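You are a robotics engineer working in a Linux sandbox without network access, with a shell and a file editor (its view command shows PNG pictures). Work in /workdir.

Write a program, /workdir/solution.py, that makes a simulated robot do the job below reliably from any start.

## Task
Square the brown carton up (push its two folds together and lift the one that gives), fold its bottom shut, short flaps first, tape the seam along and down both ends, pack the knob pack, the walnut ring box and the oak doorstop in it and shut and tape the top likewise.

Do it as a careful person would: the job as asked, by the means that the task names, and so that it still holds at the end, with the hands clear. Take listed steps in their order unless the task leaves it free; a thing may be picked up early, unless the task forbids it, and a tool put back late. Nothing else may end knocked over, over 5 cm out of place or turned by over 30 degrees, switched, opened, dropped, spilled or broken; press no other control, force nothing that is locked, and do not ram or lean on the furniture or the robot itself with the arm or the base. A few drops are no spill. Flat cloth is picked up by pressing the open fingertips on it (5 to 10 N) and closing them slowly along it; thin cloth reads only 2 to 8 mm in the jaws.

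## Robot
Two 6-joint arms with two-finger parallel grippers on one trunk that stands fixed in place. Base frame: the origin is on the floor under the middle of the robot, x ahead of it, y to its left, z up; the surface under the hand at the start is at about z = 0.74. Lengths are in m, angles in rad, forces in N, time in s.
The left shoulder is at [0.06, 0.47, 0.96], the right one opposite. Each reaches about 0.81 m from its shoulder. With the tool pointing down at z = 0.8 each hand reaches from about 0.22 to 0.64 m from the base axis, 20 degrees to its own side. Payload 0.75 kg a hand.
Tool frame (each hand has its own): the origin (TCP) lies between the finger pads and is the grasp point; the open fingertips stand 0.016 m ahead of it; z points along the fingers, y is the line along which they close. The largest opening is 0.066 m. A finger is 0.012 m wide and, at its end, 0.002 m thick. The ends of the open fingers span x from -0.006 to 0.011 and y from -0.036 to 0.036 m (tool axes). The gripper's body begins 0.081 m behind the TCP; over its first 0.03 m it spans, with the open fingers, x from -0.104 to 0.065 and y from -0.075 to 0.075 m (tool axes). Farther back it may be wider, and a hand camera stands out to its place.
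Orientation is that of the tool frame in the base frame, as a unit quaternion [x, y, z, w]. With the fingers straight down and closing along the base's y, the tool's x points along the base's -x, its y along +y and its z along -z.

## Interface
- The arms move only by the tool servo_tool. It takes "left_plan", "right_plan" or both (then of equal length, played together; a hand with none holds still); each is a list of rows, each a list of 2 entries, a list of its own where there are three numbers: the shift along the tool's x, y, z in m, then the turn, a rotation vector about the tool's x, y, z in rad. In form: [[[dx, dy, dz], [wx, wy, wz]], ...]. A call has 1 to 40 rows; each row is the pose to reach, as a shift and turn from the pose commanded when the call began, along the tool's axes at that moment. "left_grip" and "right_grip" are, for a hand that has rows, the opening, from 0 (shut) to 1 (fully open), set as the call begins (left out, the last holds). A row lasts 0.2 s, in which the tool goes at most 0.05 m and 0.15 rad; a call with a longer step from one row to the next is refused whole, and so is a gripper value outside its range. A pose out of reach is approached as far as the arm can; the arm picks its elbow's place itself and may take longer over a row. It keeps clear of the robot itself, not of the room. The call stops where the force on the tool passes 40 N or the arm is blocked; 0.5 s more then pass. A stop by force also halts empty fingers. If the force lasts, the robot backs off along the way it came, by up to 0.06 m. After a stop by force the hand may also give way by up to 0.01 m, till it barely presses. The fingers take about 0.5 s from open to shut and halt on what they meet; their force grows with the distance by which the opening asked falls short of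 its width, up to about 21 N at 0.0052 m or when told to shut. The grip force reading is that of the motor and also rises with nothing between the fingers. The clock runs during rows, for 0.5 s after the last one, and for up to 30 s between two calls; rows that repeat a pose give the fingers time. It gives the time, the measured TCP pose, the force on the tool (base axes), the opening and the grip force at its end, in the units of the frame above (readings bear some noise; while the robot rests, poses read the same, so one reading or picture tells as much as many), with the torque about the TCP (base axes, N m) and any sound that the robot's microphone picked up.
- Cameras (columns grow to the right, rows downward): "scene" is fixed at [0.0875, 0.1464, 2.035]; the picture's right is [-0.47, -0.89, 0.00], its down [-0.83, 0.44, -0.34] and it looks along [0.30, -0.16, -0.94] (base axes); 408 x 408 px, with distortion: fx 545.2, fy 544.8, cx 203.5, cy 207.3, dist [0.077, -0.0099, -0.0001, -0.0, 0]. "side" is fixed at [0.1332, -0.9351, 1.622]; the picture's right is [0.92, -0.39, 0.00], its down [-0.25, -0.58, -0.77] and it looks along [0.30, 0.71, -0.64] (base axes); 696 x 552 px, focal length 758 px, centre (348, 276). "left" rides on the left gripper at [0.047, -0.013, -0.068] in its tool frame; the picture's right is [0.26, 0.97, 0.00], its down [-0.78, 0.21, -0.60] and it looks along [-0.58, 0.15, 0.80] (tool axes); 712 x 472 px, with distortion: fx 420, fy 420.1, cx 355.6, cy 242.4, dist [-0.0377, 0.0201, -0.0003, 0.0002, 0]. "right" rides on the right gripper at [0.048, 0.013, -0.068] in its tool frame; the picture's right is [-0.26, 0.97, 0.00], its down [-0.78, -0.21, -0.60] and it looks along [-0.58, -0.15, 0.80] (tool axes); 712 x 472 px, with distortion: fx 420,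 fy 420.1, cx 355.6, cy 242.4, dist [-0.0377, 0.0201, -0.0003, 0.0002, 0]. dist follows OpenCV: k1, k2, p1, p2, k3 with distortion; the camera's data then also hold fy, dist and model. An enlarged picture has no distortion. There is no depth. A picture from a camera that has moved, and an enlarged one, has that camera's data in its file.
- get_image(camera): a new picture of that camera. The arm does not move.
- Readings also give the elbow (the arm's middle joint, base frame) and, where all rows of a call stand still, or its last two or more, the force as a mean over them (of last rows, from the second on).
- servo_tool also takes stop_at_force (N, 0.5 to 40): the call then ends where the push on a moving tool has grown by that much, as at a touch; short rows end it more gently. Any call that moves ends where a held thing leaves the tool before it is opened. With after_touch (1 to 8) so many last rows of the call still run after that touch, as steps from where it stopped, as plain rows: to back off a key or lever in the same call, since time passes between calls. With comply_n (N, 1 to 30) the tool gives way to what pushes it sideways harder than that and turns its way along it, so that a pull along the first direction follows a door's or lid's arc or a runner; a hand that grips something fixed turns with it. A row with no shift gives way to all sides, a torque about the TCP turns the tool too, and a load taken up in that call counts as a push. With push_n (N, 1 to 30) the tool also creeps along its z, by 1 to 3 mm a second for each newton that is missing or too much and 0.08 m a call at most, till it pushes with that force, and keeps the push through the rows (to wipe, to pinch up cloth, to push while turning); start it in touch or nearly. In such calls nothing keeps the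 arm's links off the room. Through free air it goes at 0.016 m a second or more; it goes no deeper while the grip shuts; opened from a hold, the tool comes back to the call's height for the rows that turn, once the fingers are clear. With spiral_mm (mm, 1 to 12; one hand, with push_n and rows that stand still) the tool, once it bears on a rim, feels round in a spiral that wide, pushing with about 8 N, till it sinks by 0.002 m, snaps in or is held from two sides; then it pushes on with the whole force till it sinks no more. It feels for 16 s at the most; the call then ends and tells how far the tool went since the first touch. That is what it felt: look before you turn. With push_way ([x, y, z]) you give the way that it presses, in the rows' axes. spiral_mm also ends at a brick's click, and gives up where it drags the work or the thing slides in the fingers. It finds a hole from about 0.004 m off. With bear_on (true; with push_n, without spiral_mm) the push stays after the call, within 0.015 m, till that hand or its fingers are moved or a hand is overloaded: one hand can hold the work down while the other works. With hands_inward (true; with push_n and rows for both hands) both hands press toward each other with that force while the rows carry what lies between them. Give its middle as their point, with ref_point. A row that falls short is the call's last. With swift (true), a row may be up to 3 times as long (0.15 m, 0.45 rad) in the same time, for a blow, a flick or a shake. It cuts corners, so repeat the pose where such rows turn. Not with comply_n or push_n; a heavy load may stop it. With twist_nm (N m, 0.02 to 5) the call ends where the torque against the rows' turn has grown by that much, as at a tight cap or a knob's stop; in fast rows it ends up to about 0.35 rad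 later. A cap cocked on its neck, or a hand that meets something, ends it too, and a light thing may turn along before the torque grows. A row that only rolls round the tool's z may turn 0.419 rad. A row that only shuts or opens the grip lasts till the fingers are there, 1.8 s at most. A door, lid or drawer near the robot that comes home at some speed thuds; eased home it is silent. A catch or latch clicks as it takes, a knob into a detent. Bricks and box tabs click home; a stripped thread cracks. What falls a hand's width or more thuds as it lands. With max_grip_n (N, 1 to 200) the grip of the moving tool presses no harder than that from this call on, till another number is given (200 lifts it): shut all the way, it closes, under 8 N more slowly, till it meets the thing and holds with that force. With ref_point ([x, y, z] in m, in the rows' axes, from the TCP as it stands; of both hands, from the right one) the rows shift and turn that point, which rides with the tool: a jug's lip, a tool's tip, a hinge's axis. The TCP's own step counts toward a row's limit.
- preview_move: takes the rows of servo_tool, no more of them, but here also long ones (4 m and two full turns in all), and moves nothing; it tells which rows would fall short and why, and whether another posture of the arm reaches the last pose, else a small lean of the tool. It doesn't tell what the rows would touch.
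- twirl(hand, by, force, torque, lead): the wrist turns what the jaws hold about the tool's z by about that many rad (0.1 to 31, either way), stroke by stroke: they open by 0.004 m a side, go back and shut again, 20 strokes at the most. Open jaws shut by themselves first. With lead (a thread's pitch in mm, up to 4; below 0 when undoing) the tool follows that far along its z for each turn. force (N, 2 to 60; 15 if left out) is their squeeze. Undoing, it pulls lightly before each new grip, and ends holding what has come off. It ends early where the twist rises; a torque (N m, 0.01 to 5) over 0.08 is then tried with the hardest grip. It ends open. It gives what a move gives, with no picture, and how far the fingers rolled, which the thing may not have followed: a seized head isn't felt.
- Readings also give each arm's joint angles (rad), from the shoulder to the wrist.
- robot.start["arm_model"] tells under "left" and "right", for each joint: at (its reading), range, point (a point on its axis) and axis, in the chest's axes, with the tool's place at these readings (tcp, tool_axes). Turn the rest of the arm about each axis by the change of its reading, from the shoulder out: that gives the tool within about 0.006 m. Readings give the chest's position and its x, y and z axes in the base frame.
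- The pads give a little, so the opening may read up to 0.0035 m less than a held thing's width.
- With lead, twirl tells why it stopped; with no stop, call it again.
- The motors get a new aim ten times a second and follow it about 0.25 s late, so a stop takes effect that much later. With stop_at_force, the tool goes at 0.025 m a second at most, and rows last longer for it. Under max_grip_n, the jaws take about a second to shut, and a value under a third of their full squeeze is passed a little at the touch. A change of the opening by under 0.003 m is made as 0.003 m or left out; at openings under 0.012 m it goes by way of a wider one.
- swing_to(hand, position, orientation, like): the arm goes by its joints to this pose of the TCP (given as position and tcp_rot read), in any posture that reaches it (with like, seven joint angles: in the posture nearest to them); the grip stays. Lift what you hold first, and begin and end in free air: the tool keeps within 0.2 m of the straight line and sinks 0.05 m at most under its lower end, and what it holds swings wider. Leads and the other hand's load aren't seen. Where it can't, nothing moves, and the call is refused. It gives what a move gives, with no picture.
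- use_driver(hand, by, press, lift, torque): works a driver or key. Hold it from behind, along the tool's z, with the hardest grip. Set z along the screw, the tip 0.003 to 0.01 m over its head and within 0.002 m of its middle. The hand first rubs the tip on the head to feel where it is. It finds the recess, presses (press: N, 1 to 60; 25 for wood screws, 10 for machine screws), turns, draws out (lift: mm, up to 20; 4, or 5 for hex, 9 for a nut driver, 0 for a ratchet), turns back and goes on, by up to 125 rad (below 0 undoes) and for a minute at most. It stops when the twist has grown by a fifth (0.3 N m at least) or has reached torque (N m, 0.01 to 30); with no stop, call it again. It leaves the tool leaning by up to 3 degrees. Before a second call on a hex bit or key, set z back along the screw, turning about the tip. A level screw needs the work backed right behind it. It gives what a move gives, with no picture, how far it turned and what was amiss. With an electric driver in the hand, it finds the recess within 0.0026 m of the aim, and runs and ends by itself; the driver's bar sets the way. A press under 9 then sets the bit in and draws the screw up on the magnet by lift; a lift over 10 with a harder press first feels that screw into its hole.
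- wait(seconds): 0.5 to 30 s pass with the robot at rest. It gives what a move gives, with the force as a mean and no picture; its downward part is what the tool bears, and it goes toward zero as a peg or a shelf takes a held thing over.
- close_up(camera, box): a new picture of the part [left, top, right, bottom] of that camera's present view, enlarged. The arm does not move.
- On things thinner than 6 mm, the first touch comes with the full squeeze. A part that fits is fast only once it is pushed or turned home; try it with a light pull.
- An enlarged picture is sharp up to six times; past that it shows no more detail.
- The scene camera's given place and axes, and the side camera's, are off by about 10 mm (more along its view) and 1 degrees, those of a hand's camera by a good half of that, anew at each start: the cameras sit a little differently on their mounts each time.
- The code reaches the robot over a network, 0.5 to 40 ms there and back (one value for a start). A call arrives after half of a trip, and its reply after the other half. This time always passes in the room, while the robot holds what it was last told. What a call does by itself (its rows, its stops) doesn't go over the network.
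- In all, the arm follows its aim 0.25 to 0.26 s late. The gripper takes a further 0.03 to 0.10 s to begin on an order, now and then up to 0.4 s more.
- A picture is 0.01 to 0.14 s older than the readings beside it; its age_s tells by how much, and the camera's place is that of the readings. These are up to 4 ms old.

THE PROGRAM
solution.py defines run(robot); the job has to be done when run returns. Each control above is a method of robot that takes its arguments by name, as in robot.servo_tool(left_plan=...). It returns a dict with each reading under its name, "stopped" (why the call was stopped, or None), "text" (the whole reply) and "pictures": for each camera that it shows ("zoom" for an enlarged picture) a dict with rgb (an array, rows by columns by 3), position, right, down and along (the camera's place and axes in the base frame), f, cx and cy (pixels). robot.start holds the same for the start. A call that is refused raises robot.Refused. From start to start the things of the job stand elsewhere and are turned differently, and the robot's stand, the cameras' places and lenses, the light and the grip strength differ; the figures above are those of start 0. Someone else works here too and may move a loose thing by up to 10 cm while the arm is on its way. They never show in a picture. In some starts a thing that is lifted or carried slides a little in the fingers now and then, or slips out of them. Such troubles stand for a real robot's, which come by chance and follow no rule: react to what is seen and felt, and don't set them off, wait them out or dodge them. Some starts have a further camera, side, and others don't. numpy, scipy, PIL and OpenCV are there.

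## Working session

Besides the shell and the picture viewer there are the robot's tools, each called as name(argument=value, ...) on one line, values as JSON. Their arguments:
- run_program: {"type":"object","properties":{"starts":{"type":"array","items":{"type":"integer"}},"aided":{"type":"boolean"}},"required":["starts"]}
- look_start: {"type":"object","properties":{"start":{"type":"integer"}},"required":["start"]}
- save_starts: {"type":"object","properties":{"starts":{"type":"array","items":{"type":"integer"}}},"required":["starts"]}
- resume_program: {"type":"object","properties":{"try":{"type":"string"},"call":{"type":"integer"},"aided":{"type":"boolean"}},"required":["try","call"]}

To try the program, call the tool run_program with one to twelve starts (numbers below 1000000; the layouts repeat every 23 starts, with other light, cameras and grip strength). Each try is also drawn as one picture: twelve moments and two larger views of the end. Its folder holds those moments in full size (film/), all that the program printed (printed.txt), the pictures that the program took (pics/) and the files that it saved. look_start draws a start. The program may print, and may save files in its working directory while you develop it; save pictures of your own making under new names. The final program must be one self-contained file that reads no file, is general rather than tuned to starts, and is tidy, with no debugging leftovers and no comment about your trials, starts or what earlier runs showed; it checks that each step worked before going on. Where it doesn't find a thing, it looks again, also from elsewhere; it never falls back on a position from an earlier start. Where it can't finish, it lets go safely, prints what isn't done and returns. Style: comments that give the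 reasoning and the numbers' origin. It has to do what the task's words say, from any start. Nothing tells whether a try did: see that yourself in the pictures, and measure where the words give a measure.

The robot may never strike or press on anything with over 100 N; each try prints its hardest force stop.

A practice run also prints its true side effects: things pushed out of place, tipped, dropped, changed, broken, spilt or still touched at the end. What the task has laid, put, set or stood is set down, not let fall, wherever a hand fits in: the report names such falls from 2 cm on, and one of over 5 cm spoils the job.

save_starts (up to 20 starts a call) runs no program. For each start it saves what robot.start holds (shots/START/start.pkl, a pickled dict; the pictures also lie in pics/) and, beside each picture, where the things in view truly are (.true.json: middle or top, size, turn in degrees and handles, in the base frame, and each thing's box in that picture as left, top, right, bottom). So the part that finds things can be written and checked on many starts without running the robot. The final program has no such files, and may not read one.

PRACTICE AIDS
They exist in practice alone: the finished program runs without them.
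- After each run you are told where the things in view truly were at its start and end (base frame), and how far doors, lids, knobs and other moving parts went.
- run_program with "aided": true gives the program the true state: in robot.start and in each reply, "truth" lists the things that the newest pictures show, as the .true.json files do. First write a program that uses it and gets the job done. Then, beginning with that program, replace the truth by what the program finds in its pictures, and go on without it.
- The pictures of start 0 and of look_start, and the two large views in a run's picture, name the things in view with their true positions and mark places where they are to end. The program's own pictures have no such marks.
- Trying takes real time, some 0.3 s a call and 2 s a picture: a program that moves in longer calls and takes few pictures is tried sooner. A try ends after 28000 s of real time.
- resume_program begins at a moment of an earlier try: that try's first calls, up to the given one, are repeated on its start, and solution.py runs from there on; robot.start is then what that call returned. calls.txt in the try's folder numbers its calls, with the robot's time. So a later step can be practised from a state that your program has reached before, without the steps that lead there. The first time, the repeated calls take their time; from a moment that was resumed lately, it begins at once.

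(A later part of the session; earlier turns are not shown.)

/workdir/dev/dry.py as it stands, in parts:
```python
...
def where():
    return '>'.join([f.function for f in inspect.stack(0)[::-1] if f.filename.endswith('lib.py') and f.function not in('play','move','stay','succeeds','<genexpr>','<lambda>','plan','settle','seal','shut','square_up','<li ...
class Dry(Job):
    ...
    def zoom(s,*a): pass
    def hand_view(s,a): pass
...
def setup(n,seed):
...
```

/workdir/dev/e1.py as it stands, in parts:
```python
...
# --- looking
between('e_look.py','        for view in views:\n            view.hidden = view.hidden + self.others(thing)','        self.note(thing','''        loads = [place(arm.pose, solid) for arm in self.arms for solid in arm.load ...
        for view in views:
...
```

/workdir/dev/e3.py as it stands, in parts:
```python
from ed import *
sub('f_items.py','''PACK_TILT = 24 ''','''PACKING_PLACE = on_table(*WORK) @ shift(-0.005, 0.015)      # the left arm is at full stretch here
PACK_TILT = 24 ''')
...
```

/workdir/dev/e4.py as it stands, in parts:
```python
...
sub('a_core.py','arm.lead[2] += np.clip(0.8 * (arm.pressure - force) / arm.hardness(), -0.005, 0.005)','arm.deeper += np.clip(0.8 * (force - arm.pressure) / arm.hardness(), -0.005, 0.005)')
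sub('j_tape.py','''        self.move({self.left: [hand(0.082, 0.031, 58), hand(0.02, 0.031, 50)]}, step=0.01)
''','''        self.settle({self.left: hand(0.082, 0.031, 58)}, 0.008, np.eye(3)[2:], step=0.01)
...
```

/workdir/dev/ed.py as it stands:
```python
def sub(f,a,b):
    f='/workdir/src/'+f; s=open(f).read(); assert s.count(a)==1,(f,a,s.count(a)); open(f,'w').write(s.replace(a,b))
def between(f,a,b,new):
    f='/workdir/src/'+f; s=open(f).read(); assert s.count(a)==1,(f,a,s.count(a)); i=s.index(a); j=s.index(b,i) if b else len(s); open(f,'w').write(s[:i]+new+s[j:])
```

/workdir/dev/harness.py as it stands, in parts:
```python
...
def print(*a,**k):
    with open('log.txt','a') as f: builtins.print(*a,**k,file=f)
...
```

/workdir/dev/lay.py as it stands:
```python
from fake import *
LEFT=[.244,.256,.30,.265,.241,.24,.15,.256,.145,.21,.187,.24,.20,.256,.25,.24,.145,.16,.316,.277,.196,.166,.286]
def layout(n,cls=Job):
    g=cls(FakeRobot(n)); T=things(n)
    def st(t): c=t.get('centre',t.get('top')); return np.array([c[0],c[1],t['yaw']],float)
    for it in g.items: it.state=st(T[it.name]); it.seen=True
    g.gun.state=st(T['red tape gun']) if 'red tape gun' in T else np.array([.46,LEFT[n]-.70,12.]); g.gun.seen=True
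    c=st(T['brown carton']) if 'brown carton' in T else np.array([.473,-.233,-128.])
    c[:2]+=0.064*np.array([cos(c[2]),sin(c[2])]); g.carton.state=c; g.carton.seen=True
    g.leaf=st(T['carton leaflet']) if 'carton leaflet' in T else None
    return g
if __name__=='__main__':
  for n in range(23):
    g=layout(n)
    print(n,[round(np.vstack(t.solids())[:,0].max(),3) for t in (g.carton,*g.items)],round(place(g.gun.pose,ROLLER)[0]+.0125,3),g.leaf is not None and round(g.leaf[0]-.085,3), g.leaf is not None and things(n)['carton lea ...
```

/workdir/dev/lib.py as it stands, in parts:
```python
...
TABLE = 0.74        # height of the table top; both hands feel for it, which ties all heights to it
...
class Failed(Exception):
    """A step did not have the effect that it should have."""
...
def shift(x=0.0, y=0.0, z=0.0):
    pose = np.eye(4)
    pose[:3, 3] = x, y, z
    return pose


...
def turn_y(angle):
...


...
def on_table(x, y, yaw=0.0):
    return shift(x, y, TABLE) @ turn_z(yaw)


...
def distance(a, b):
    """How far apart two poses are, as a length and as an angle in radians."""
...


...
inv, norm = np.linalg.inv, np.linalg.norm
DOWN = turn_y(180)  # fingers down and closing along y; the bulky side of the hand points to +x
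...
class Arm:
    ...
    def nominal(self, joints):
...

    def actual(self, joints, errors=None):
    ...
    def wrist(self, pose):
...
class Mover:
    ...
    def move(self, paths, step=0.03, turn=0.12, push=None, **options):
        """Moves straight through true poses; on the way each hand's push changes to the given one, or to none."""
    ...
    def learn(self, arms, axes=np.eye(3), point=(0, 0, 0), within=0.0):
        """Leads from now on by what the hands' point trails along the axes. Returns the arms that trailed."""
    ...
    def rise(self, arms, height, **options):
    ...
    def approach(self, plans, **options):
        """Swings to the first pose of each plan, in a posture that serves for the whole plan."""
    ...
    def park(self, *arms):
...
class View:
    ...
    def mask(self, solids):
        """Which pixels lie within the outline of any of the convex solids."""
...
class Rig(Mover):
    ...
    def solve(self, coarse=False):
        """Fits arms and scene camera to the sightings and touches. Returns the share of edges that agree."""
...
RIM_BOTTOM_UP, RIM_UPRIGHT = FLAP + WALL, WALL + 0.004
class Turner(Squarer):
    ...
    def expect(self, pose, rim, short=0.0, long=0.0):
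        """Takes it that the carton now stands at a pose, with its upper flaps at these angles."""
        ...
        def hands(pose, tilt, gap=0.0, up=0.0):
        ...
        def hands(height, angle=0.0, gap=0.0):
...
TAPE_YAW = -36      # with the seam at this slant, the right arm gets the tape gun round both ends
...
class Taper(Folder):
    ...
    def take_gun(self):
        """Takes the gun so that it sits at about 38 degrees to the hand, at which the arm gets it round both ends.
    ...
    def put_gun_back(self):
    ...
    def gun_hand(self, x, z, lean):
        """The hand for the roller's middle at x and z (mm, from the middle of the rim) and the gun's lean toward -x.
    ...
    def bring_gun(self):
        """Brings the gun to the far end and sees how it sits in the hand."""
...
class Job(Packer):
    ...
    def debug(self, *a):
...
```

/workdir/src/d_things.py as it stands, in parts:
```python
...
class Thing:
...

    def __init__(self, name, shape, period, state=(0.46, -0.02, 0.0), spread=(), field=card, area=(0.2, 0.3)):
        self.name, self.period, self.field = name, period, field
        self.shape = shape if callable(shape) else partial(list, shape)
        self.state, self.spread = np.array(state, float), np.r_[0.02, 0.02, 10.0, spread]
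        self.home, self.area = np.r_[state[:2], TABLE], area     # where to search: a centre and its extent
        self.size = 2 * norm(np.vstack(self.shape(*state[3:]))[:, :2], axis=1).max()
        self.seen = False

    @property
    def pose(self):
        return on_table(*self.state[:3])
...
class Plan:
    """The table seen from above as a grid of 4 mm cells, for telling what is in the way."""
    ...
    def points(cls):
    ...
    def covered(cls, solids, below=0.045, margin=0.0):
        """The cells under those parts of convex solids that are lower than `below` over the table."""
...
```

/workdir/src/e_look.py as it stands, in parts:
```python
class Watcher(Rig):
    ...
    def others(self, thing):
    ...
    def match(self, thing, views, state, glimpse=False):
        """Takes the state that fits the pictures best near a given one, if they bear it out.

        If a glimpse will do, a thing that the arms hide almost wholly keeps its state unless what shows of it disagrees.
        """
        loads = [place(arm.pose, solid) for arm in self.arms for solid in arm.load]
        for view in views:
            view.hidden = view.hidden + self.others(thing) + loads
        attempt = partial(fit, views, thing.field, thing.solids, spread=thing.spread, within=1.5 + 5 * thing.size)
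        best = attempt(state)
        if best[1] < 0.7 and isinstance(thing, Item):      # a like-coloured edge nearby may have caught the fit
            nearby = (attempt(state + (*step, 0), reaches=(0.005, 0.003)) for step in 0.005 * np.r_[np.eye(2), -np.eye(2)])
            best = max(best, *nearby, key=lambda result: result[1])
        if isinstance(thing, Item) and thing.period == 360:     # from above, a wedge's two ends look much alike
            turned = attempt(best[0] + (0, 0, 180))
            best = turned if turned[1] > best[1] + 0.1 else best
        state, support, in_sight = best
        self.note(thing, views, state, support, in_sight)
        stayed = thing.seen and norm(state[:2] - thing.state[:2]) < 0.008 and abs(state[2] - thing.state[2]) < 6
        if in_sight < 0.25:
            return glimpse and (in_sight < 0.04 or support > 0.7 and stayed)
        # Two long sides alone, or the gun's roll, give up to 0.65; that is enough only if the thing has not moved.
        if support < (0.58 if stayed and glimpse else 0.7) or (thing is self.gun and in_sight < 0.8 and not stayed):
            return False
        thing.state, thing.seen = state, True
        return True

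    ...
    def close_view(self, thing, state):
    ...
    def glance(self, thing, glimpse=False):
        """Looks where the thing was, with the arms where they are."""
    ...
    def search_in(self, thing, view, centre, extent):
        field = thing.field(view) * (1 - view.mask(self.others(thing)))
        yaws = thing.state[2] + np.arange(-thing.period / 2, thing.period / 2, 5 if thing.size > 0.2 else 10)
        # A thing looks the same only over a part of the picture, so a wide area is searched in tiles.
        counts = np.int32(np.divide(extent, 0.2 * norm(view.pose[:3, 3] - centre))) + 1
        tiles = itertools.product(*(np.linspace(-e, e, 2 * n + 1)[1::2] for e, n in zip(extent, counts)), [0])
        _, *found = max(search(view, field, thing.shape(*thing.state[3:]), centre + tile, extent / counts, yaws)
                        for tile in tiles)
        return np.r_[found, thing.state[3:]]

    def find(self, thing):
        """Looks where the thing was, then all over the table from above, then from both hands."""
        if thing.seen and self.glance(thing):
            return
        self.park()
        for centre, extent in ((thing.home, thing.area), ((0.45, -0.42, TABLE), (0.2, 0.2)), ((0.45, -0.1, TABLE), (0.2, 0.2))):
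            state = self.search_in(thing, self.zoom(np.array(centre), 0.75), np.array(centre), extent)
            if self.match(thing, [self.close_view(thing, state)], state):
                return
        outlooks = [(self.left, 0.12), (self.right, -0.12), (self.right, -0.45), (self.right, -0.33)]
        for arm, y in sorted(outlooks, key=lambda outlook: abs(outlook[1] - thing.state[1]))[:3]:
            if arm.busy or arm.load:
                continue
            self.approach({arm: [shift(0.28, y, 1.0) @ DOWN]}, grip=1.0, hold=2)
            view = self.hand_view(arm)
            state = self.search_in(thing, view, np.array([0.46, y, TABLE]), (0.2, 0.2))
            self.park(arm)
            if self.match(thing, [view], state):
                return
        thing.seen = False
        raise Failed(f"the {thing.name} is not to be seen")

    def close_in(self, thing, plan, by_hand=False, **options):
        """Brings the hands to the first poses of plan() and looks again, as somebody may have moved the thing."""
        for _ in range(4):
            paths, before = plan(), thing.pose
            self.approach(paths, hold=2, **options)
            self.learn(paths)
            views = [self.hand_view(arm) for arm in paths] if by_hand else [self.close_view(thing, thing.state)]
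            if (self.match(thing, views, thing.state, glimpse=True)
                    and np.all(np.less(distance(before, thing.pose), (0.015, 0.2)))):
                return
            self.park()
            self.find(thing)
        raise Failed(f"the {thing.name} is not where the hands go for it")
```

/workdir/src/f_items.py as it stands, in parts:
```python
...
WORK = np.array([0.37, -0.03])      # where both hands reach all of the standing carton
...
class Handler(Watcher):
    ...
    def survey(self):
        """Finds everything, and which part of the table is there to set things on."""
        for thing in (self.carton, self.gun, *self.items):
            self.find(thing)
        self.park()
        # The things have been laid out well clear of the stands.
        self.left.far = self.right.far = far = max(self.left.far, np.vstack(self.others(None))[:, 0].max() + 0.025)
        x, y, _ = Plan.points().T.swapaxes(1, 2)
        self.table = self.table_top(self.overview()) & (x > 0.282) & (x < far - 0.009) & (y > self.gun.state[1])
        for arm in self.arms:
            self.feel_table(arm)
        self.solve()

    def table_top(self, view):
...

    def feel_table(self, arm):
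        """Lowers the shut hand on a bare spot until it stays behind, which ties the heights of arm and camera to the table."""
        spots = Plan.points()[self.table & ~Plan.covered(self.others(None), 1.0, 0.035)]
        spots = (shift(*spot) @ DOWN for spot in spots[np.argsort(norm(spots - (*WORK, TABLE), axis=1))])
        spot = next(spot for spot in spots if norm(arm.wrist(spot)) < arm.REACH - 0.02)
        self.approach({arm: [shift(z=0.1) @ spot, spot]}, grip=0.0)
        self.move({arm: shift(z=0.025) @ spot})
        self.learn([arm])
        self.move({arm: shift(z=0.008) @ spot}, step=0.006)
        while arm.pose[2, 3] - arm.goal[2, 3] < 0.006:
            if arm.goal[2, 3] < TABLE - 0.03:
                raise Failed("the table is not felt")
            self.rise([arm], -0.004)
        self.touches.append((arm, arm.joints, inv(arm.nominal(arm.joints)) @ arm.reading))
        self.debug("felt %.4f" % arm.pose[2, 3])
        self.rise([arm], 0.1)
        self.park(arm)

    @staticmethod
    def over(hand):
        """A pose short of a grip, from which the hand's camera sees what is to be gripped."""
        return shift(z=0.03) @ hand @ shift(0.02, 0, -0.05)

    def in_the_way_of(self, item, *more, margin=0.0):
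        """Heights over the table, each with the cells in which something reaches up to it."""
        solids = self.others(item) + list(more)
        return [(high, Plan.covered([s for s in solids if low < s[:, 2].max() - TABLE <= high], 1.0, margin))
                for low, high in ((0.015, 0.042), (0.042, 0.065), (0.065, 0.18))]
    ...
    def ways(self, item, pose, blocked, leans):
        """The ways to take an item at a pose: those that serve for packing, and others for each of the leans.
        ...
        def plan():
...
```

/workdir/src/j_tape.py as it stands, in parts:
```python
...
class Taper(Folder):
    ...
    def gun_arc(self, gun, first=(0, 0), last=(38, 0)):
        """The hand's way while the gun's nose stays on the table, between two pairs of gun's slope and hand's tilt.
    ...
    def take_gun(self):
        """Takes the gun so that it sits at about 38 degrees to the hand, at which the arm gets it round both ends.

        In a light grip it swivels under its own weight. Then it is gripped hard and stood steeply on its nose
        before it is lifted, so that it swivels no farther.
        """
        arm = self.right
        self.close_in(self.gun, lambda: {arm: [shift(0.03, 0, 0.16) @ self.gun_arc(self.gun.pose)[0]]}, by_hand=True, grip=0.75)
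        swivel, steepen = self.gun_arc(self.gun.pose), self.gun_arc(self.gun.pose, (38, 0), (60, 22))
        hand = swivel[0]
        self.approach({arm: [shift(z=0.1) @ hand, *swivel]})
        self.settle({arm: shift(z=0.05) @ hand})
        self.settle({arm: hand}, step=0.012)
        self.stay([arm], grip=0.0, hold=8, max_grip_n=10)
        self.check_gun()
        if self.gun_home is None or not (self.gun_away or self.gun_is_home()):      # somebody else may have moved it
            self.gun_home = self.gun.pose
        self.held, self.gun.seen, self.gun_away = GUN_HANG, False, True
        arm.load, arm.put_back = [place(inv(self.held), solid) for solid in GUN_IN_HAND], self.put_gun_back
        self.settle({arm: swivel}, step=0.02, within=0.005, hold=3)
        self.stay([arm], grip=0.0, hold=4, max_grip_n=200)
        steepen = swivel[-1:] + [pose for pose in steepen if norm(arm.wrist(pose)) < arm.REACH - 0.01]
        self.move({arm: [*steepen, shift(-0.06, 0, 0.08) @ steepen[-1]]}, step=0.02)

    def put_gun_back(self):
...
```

```bash
cd /workdir/dev; cat > /tmp/e.py <<'EOF'
from ed import *
# --- search
between('e_look.py','    def find(self, thing):','    def close_in(self','''    def find(self, thing):
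        """Looks where the thing was, then round about and all over the table from above, then from both hands."""
        if thing.seen and self.glance(thing):
            return
        self.park()
        x, y = thing.state[:2]
        around, halves = ((x, y), (0.11, 0.11)), [((0.44, y), (0.22, 0.2)) for y in (0.1, -0.45)]
        for centre, extent in [around] * thing.known + [(thing.home, thing.area), *halves]:
            state = self.search_in(thing, self.zoom(np.r_[centre, TABLE], 0.75), centre, extent)
            if self.match(thing, [self.close_view(thing, state)], state):
                return
        # From these poses a hand sees the table from its front edge on.
        outlooks = [(self.left, 0.12), (self.right, -0.12), (self.right, -0.45), (self.right, -0.33)]
        for arm, y in sorted(outlooks, key=lambda outlook: abs(outlook[1] - thing.state[1]))[:3]:
            if arm.busy or arm.load:
                continue
            self.approach({arm: [shift(0.27, y, 1.0) @ turn_y(10) @ DOWN]}, grip=1.0, hold=2)
            view = self.hand_view(arm)
            state = self.search_in(thing, view, (0.44, y), (0.22, 0.2))
            self.park(arm)
            if self.match(thing, [view], state):
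                return
        thing.seen = False
        raise Failed(f"the {thing.name} is not to be seen")

''')
sub('e_look.py','''        field = thing.field(view) * (1 - view.mask(self.others(thing)))
''','''        centre, field = np.r_[centre, TABLE], thing.field(view) * (1 - view.mask(self.others(thing)))
''')
sub('e_look.py','thing.state, thing.seen = state, True','thing.state, thing.seen, thing.known = state, True, True')
sub('d_things.py','''        self.home, self.area = np.r_[state[:2], TABLE], area     # where to search: a centre and its extent
''','''        self.home, self.area = state[:2], area      # where to search: a centre and its extent
''')
sub('d_things.py','''        self.seen = False

    @property
    def pose''','''        self.seen = False       # it is on the table, at its state
        self.known = False      # it has been there, at least

    @property
    def pose''')
sub('d_things.py','state=(0.46, -0.02, 0.0), spread=(), field=card, area=(0.2, 0.3))','state=(0.44, -0.02, 0.0), spread=(), field=card, area=(0.22, 0.3))')
sub('e_look.py','return glimpse and (in_sight < 0.04 or support > 0.7 and stayed)','return glimpse and (in_sight < 0.12 or support > 0.7 and stayed)')
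between('e_look.py','        for _ in range(4):\n            paths, before = plan()',None,'''        def stayed():
            return np.all(np.less(distance(before, thing.pose), (0.015, 0.2)))

        false_alarms = 0    # with the hands in the way, the view may be too poor to tell
        for _ in range(6):
            paths, before = plan(), thing.pose
            self.approach(paths, hold=2, **options)
            self.learn(paths)
            if false_alarms == 2:
                return
            views = [self.hand_view(arm) for arm in paths] if by_hand else [self.close_view(thing, thing.state)]
            if self.match(thing, views, thing.state, glimpse=True) and stayed():
                return
            self.park()
            self.find(thing)
            false_alarms += stayed()
        raise Failed(f"the {thing.name} is not where the hands go for it")
''')
# --- table touch
sub('f_items.py','''        for arm in self.arms:
            self.feel_table(arm)
        self.solve()
''','''        self.feel_table()
''')
between('f_items.py','    def feel_table(self, arm):','    @staticmethod\n    def over','''    def feel_table(self):
        """Lowers each shut hand on a bare spot until it stays behind, which ties the heights of arms and camera to the table."""
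        touches = []
        for arm in self.arms:
            spots = Plan.points()[self.table & ~Plan.covered(self.others(None), 1.0, 0.035)]
            spots = (shift(*spot) @ DOWN for spot in spots[np.argsort(norm(spots - (*WORK, TABLE), axis=1))])
            spot = next(spot for spot in spots if norm(arm.wrist(spot)) < arm.REACH - 0.02)
            self.approach({arm: [shift(z=0.1) @ spot, spot]}, grip=0.0)
            self.move({arm: shift(z=0.025) @ spot})
            self.learn([arm])
            self.move({arm: shift(z=0.008) @ spot}, step=0.006)
            while arm.pose[2, 3] - arm.goal[2, 3] < 0.006:
                if arm.goal[2, 3] < TABLE - 0.03:
                    raise Failed("the table is not felt")
                self.rise([arm], -0.004)
            touches.append((arm, arm.joints, inv(arm.nominal(arm.joints)) @ arm.reading))
            self.debug("felt %.4f" % arm.pose[2, 3])
            self.rise([arm], 0.1)
            self.park(arm)
            for thing in (self.carton, *self.items):
                self.find(thing)
            if (Plan.covered(self.others(None), 1.0, 0.018) & Plan.covered([spot[None, :3, 3]])).any():
                raise Failed("something has been put where the table was to be felt")
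        self.touches = touches
        self.solve()

''')
# --- gun
sub('j_tape.py','''        steepen = swivel[-1:] + [pose for pose in steepen if norm(arm.wrist(pose)) < arm.REACH - 0.01]
        self.move({arm: [*steepen, shift(-0.06, 0, 0.08) @ steepen[-1]]}, step=0.02)
''','''        # Where the gun lies far out, the arm has to draw it in on its nose meanwhile.
        back = next(back for back in np.arange(0, 0.3, 0.01) if norm(arm.wrist(shift(-back) @ steepen[-1])) < arm.REACH - 0.015)
        steepen = [shift(-share * back) @ pose for share, pose in zip(np.linspace(0, 1, len(steepen)), steepen)]
        self.move({arm: [*steepen, shift(back / 2 - 0.06, 0, 0.08) @ steepen[-1]]}, step=0.02)
''')
EOF
PYTHONPATH=. python3 /tmp/e.py; ./build.sh; cat > t4.py <<'EOF'
from dry import *
for n in (14,15,11,19,9,17):
    g=setup(n,0); arm=g.right; st=g.gun_arc(g.gun.pose,(38,0),(60,22)); print(n,g.gun.state,np.round([norm(arm.wrist(p)) for p in st],3), np.round(norm(arm.wrist(shift(-.06,0,.08)@st[-1])),3))
g=setup(7,0); it=g.items[2]
for st in ((.248,.16,-8),(.248,.1,30),(.25,0,0),(.25,-.1,10)):
  for it in g.items:
    s0=it.state.copy(); it.state=np.array(st)+((0,0,0) if it.width>.052 else (0.0,0,90)); g.carton.seen=False
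    print(st,it.name,len(list(g.ways(it,it.pose,g.in_the_way_of(it),()))),len(list(g.ways(it,it.pose,g.in_the_way_of(it),(0,15,-15))))); it.state=s0
EOF
python3 t4.py
```

```text
14 [ 0.498 -0.439 15.   ] [0.46  0.477 0.494 0.511 0.528 0.546 0.563 0.58  0.597] 0.57
15 [ 0.466 -0.438 18.   ] [0.422 0.439 0.456 0.473 0.49  0.507 0.524 0.541 0.558] 0.533
11 [ 0.46 -0.46 12.  ] [0.422 0.439 0.456 0.473 0.49  0.508 0.525 0.542 0.558] 0.535
19 [ 0.46  -0.423 12.   ] [0.423 0.44  0.458 0.475 0.493 0.51  0.527 0.545 0.562] 0.539
9 [ 0.475 -0.539 11.   ] [0.442 0.458 0.475 0.491 0.508 0.524 0.541 0.558 0.574] 0.548
17 [ 0.468 -0.485  1.   ] [0.432 0.449 0.467 0.484 0.502 0.519 0.537 0.554 0.571] 0.546
(0.248, 0.16, -8) knob pack 0 0
(0.248, 0.16, -8) oak doorstop 0 0
(0.248, 0.16, -8) walnut ring box 0 7
(0.248, 0.1, 30) knob pack 0 0
(0.248, 0.1, 30) oak doorstop 0 0
(0.248, 0.1, 30) walnut ring box 0 5
(0.25, 0, 0) knob pack 0 0
(0.25, 0, 0) oak doorstop 0 0
(0.25, 0, 0) walnut ring box 2 12
(0.25, -0.1, 10) knob pack 0 0
(0.25, -0.1, 10) oak doorstop 0 0
(0.25, -0.1, 10) walnut ring box 0 12
```

```bash
cd /workdir/dev; cat > t4.py <<'EOF'
from dry import *
pl=Dry.play
def spy(s,postures,**k):
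    w=where()
    if 'gun' in w and s.right in postures and s.right.load:
        print(w[-28:],np.round([np.degrees(np.arccos((s.right.actual(q)@inv(s.held))[2,2])) for q in postures[s.right]]).astype(int)[::2], np.round(s.right.actual(postures[s.right][-1])[:3,3],2))
    pl(s,postures,**k)
Dry.play=spy
for n in (14,9):
    g=setup(n,0); g.items=[]; g.expect(on_table(*WORK-.008,TAPE_YAW),RIM_BOTTOM_UP,85,65); g.moved=None
    g.take_gun(); g.bring_gun(); g.left.busy=False
    g.move({g.right:g.gun_hand(-60,110,0)}); g.put_gun_back()
EOF
python3 t4.py
```

```text
take_gun [40 40 40 40 40] [ 0.5  -0.46  0.88]
take_gun [40] [ 0.5  -0.46  0.88]
take_gun [40 46 51 57 62 62 62] [ 0.48 -0.44  1.01]
bring_gun>approach>swing [59 54 49 45 41 38 36 36 38 42 48 55 62 69 76 83 88 90] [ 0.51 -0.14  1.16]
bring_gun [90 90 90 90] [ 0.62 -0.21  1.02]
put_gun_back>approach>swing [90 85 78 71 63 55 47 40 34 30 29 31 34] [ 0.49 -0.46  0.99]
put_gun_back [34 34] [ 0.49 -0.46  0.91]
put_gun_back [34 34 34 34 34 34 34 34 34] [ 0.45 -0.47  0.76]
put_gun_back>grip [34] [ 0.45 -0.47  0.76]
take_gun [40 40 40 40 40] [ 0.47 -0.56  0.88]
take_gun [40] [ 0.47 -0.56  0.88]
take_gun [40 46 51 56 62 62 62] [ 0.47 -0.55  1.01]
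bring_gun>approach>swing [60 56 52 49 46 43 41 40 42 46 51 58 65 72 79 85 90] [ 0.51 -0.14  1.16]
bring_gun [90 90 90 90] [ 0.62 -0.21  1.02]
put_gun_back>approach>swing [90 85 79 72 64 57 50 44 41 39 40 43 43 43 43 44 44] [ 0.47 -0.56  0.99]
put_gun_back [44 44] [ 0.47 -0.56  0.91]
put_gun_back [44 44 44 44 44 44 44 44 44] [ 0.43 -0.57  0.76]
put_gun_back>grip [44] [ 0.43 -0.57  0.76]
```

```bash
cd /workdir; wc -l src/*.py; cat src/j_tape.py
```

```text
   444 src/a_core.py
   168 src/b_view.py
   137 src/c_cal.py
   132 src/d_things.py
   110 src/e_look.py
   230 src/f_items.py
   157 src/g_square.py
   182 src/h_flip.py
    98 src/i_flaps.py
   209 src/j_tape.py
    72 src/k_pack.py
    66 src/z_job.py
  2005 total


# ------------------------------------------------------------------------------------------ taping

# The gun at work, in the carton's frame: nose down, with the tape trailing toward +x.
NOSE_DOWN = turn_y(90) @ turn_x(90)
# The handle is taken just behind the roll. The gun swivels in the pads there, and slides on by some millimetres.
GUN_PIVOT = shift(-0.046, -0.017, 0.028)
GUN_HANG = shift(-0.053, -0.018, 0.032) @ turn_y(-40) @ turn_z(180) @ DOWN @ shift(z=TIP)
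# Seen edge on, the gun also shows its roller and the tape that runs to it.
GUN_IN_HAND = GUN_SHAPE + [np.vstack([cylinder(141, -50, 12.5, (5, 53)), block((79,), (43,), (5, 53))])]
READY = (140, 40, -55)      # off the far end; see gun_hand


class Taper(Folder):
    """Tapes the seam with the gun in the right hand."""

    taped = False       # the gun has been all along the seam
    gun_away = False    # it has been taken up, and has not yet been seen back in its place
    gun_home = None

    def gun_arc(self, gun, first=(0, 0), last=(38, 0)):
        """The hand's way while the gun's nose stays on the table, between two pairs of gun's slope and hand's tilt.

        The wrist's roll has a gap of 12 degrees just about here; if need be the gun is taken and left that much askew.
        """
        def arc(stages, askew):
            return [gun @ shift(0.2 * (1 - cos(slope)), 0, 0.2 * sin(slope)) @ GUN_PIVOT @ turn_y(tilt)
                    @ turn_z(180 - askew) @ DOWN @ shift(z=0.008) for slope, tilt in stages]

        askew = next((askew for askew in (0, 3, -3, 6, -6, 9, -9, 12, -12) if self.right.posture_for(
            arc([(0, 0), (45, 10)], askew - 2.5) + arc([(45, 10), (0, 0)], askew + 2.5)) is not None), 0)
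        return arc(np.linspace(first, last, 9), askew)

    def check_gun(self):
        if not 0.017 < self.right.width < 0.028:     # the handle is 24 mm thick
            raise Failed("the tape gun is not in the hand")

    def take_gun(self):
        """Takes the gun so that it sits at about 38 degrees to the hand, at which the arm gets it round both ends.

        In a light grip it swivels under its own weight. Then it is gripped hard and stood steeply on its nose
        before it is lifted, so that it swivels no farther.
        """
        arm = self.right
        self.close_in(self.gun, lambda: {arm: [shift(0.03, 0, 0.16) @ self.gun_arc(self.gun.pose)[0]]}, by_hand=True, grip=0.75)
        swivel, steepen = self.gun_arc(self.gun.pose), self.gun_arc(self.gun.pose, (38, 0), (60, 22))
        hand = swivel[0]
        self.approach({arm: [shift(z=0.1) @ hand, *swivel]})
        self.settle({arm: shift(z=0.05) @ hand})
        self.settle({arm: hand}, step=0.012)
        self.stay([arm], grip=0.0, hold=8, max_grip_n=10)
        self.check_gun()
        if self.gun_home is None or not (self.gun_away or self.gun_is_home()):      # somebody else may have moved it
            self.gun_home = self.gun.pose
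        self.held, self.gun.seen, self.gun_away = GUN_HANG, False, True
        arm.load, arm.put_back = [place(inv(self.held), solid) for solid in GUN_IN_HAND], self.put_gun_back
        self.settle({arm: swivel}, step=0.02, within=0.005, hold=3)
        self.stay([arm], grip=0.0, hold=4, max_grip_n=200)
        # Where the gun lies far out, the arm has to draw it in on its nose meanwhile.
        back = next(back for back in np.arange(0, 0.3, 0.01) if norm(arm.wrist(shift(-back) @ steepen[-1])) < arm.REACH - 0.015)
        steepen = [shift(-share * back) @ pose for share, pose in zip(np.linspace(0, 1, len(steepen)), steepen)]
        self.move({arm: [*steepen, shift(back / 2 - 0.06, 0, 0.08) @ steepen[-1]]}, step=0.02)

    def put_gun_back(self):
        arm, arc = self.right, self.gun_arc(self.gun_home @ shift(-0.007))[::-1]      # by this much it has slid on
        self.approach({arm: [shift(z=0.11) @ arc[0], *arc]}, grip=0.0, max_grip_n=200)
        self.settle({arm: shift(z=0.03) @ arc[0]}, within=0.004, axes=LEVEL)
        self.settle({arm: arc}, step=0.015, within=0.004)
        self.grip([arm], 0.05)
        arm.load, self.gun.seen = [], True
        self.gun.state[:] = *self.gun_home[:2, 3], yaw_of(self.gun_home)
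        self.rise([arm], 0.16)
        self.debug("gun back")
        self.park(arm)

    def tidy_gun(self):
        """Leaves the gun where it was taken from, also if it has slipped out of the hand on the way."""
        if not self.right.load:
            self.find(self.gun)
            if not self.gun_is_home():
                self.take_gun()
        if self.right.load:
            self.put_gun_back()
        self.find(self.gun)
        if not self.gun_is_home():
            raise Failed("the tape gun does not lie where it was")
        self.gun_away = False

    def gun_is_home(self):
        return np.all(np.less(distance(self.gun.pose, self.gun_home), (0.025, 0.25)))

    def gun_hand(self, x, z, lean):
        """The hand for the roller's middle at x and z (mm, from the middle of the rim) and the gun's lean toward -x.

        The gun leans less where the arm would not reach.
        """
        roller = self.carton.facing(TAPE_YAW) @ shift(x / 1000, 0, self.rim + z / 1000)
        hands = [roller @ turn_y(-share * lean) @ NOSE_DOWN @ shift(*-ROLLER) @ self.held for share in np.linspace(1, 0.75, 16)]
        return next((hand for hand in hands if norm(self.right.wrist(hand)) < self.right.REACH), hands[-1])

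    def bring_gun(self):
        """Brings the gun to the far end and sees how it sits in the hand."""
        arm, stops = self.right, [(150, 70, 0), (125, -30, -62), (0, 15, 0), (-122, -18, 62)]
        self.approach({arm: [self.gun_hand(*stop) for stop in stops]})
        self.move({arm: self.gun_hand(*READY)}, hold=2)
        self.check_gun()
        views = [self.hand_view(arm), self.zoom(place(arm.pose @ inv(self.held), (0.03, 0, 0.029)), 0.4)]
        self.held, support = self.seat(arm, self.held, GUN_IN_HAND, reddish, views, swivels=range(-16, 33, 8))
        if support < 0.55:
            raise Failed("it cannot be seen how the tape gun sits in the hand")

    def lay_tape(self):
        """Rolls the tape up the far end, along the seam and down the near end, in one strip.

        The tape takes from about 4 N on. Hand and grip give way, so the roller is sent some way into the card:
        it touches the ends at x = 111 and the top at z = 16. It would catch under the rim if it were pressed
        round the corners, so it is lifted there; the tape bridges such a short way.
        """
        arm, frame = self.right, self.carton.facing(TAPE_YAW)[:3, :3].T
        roller = place(inv(self.held), ROLLER)

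        def roll(*stops, along="xyz", settle=False):
            stops = np.vstack([np.linspace(a, b, 5)[1:] for a, b in itertools.pairwise([last[:], *stops])])
            last[:] = stops[-1]
            path, axes = {arm: [self.gun_hand(*stop) for stop in stops]}, frame[["xyz".index(a) for a in along]]
            if settle:
                self.settle(path, 0.003, axes, roller, step=0.01, turn=0.06)
            else:
                self.move(path, step=0.008, turn=0.06)
                self.learn([arm], axes, roller)
            self.debug("roll", last)
            self.check_gun()

        last = list(READY)
        roll((135, 5, -62), settle=True)
        roll((125, -30, -62), settle=True)
        roll((88, -30, -62), (88, -12, -62), along="y")
        roll((112, 24, -50), settle=True)
        self.glance(self.carton, glimpse=True)      # it may have given way, and then the roller would miss the rim
        roll((85, 26, -35), settle=True)
        roll((85, -5, -30), (50, -5, -15), along="xy")

        # The tape now holds the flaps. The left hand makes way and presses the carton down beside the seam.
        hand = partial(self.on_long_flap, self.left)
        self.settle({self.left: hand(0.082, 0.031, 58)}, 0.008, np.eye(3)[2:], step=0.01)
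        self.move({self.left: hand(0.02, 0.031, 50)}, step=0.01)
        self.press({self.left: hand(0.02, 0.006, 50)}, 20, step=0.008)

        roll((-20, -5, 0), along="xy")
        roll((-88, -5, 25), along="xy")
        roll((-100, 24, 45), settle=True)
        roll((-122, 10, 58), settle=True)
        roll((-122, -18, 64), settle=True)
        roll((-75, -18, 64), (-75, -45, 64), along="y")
        # The roll would meet the rim before the blade meets the card, but the tape parts as the gun is drawn away.
        roll((-135, -40, 55), (-160, -20, 45), along="y")
        roll((-160, 70, 20), (-60, 110, 0), along="y")

    def end_views(self):
        """Each hand looks at the end of the carton that is on its side, the right one from as far round as it reaches."""
        ends = {self.left: turn_z(180) @ shift(0.1), self.right: shift(0.1) @ turn_z(-30)}
        self.approach({arm: [self.carton.facing(TAPE_YAW) @ end @ shift(0.06, 0, self.rim + 0.04) @ turn_y(35)
                             @ turn_z(180) @ DOWN] for arm, end in ends.items()}, grip=1.0, hold=2)
        views = [self.hand_view(arm) for arm in self.arms]
        self.park()
        return views

    def check_tape(self):
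        """Looks at the seam from above and at each end from a hand. Taped card is redder than the card beside it."""
        def redder(view, points):
            """By how much, on the paler of the two sides of the seam."""
            def tone(*offsets):
                pixels = view.project(place(pose, np.array(points)[:, None] + np.outer(offsets, (0, 1, 0))))
                return np.median(sample(view.red, pixels), axis=1)

            return np.min([tone(*side * np.r_[0.008, 0.012, 0.016]) - tone(*side * np.r_[0.034, 0.04, 0.046])
                           for side in (1, -1)], axis=0)

        self.find_standing()
        pose, above = self.carton.facing(TAPE_YAW), self.close_view(self.carton, self.carton.state)
        near, far = self.end_views()
        # The tape measures 0.1 to 0.25 and bare card under 0.02; where the tape glares, another view shows it.
        seam = [(x, 0, self.rim + 0.002) for x in np.linspace(-0.084, 0.084, 15)]
        along = np.mean(np.max([redder(view, seam) for view in (above, near, far)], axis=0) > 0.04)
        down = [0.005 * np.sum(redder(view, [(x, 0, self.rim - depth) for depth in np.arange(0.0075, 0.07, 0.005)]) > 0.07)
                + 0.005 for view, x in ((near, -0.0985), (far, 0.0985))]
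        self.debug("tape", along, down, (above, near, far))
        if along < 0.85 or min(down) < 0.03:
            raise Failed("the tape does not run all along the seam and down both ends")

    def shut(self):
        """Shuts and tapes the upper side. After trouble it goes on from where it had got to."""
        if not self.flaps[2]:
            self.fold_short_flaps()
        if not self.taped:
            if self.gun_away:
                self.find(self.gun)
            self.fold_long_flaps()
            self.take_gun()
            self.bring_gun()
            self.lay_tape()
            self.taped, self.left.busy = True, False
            self.rise([self.left], 0.08)
            self.park(self.left)
        self.tidy_gun()
        self.taped = False
        self.check_tape()
        self.flaps = (90,) * 4
```

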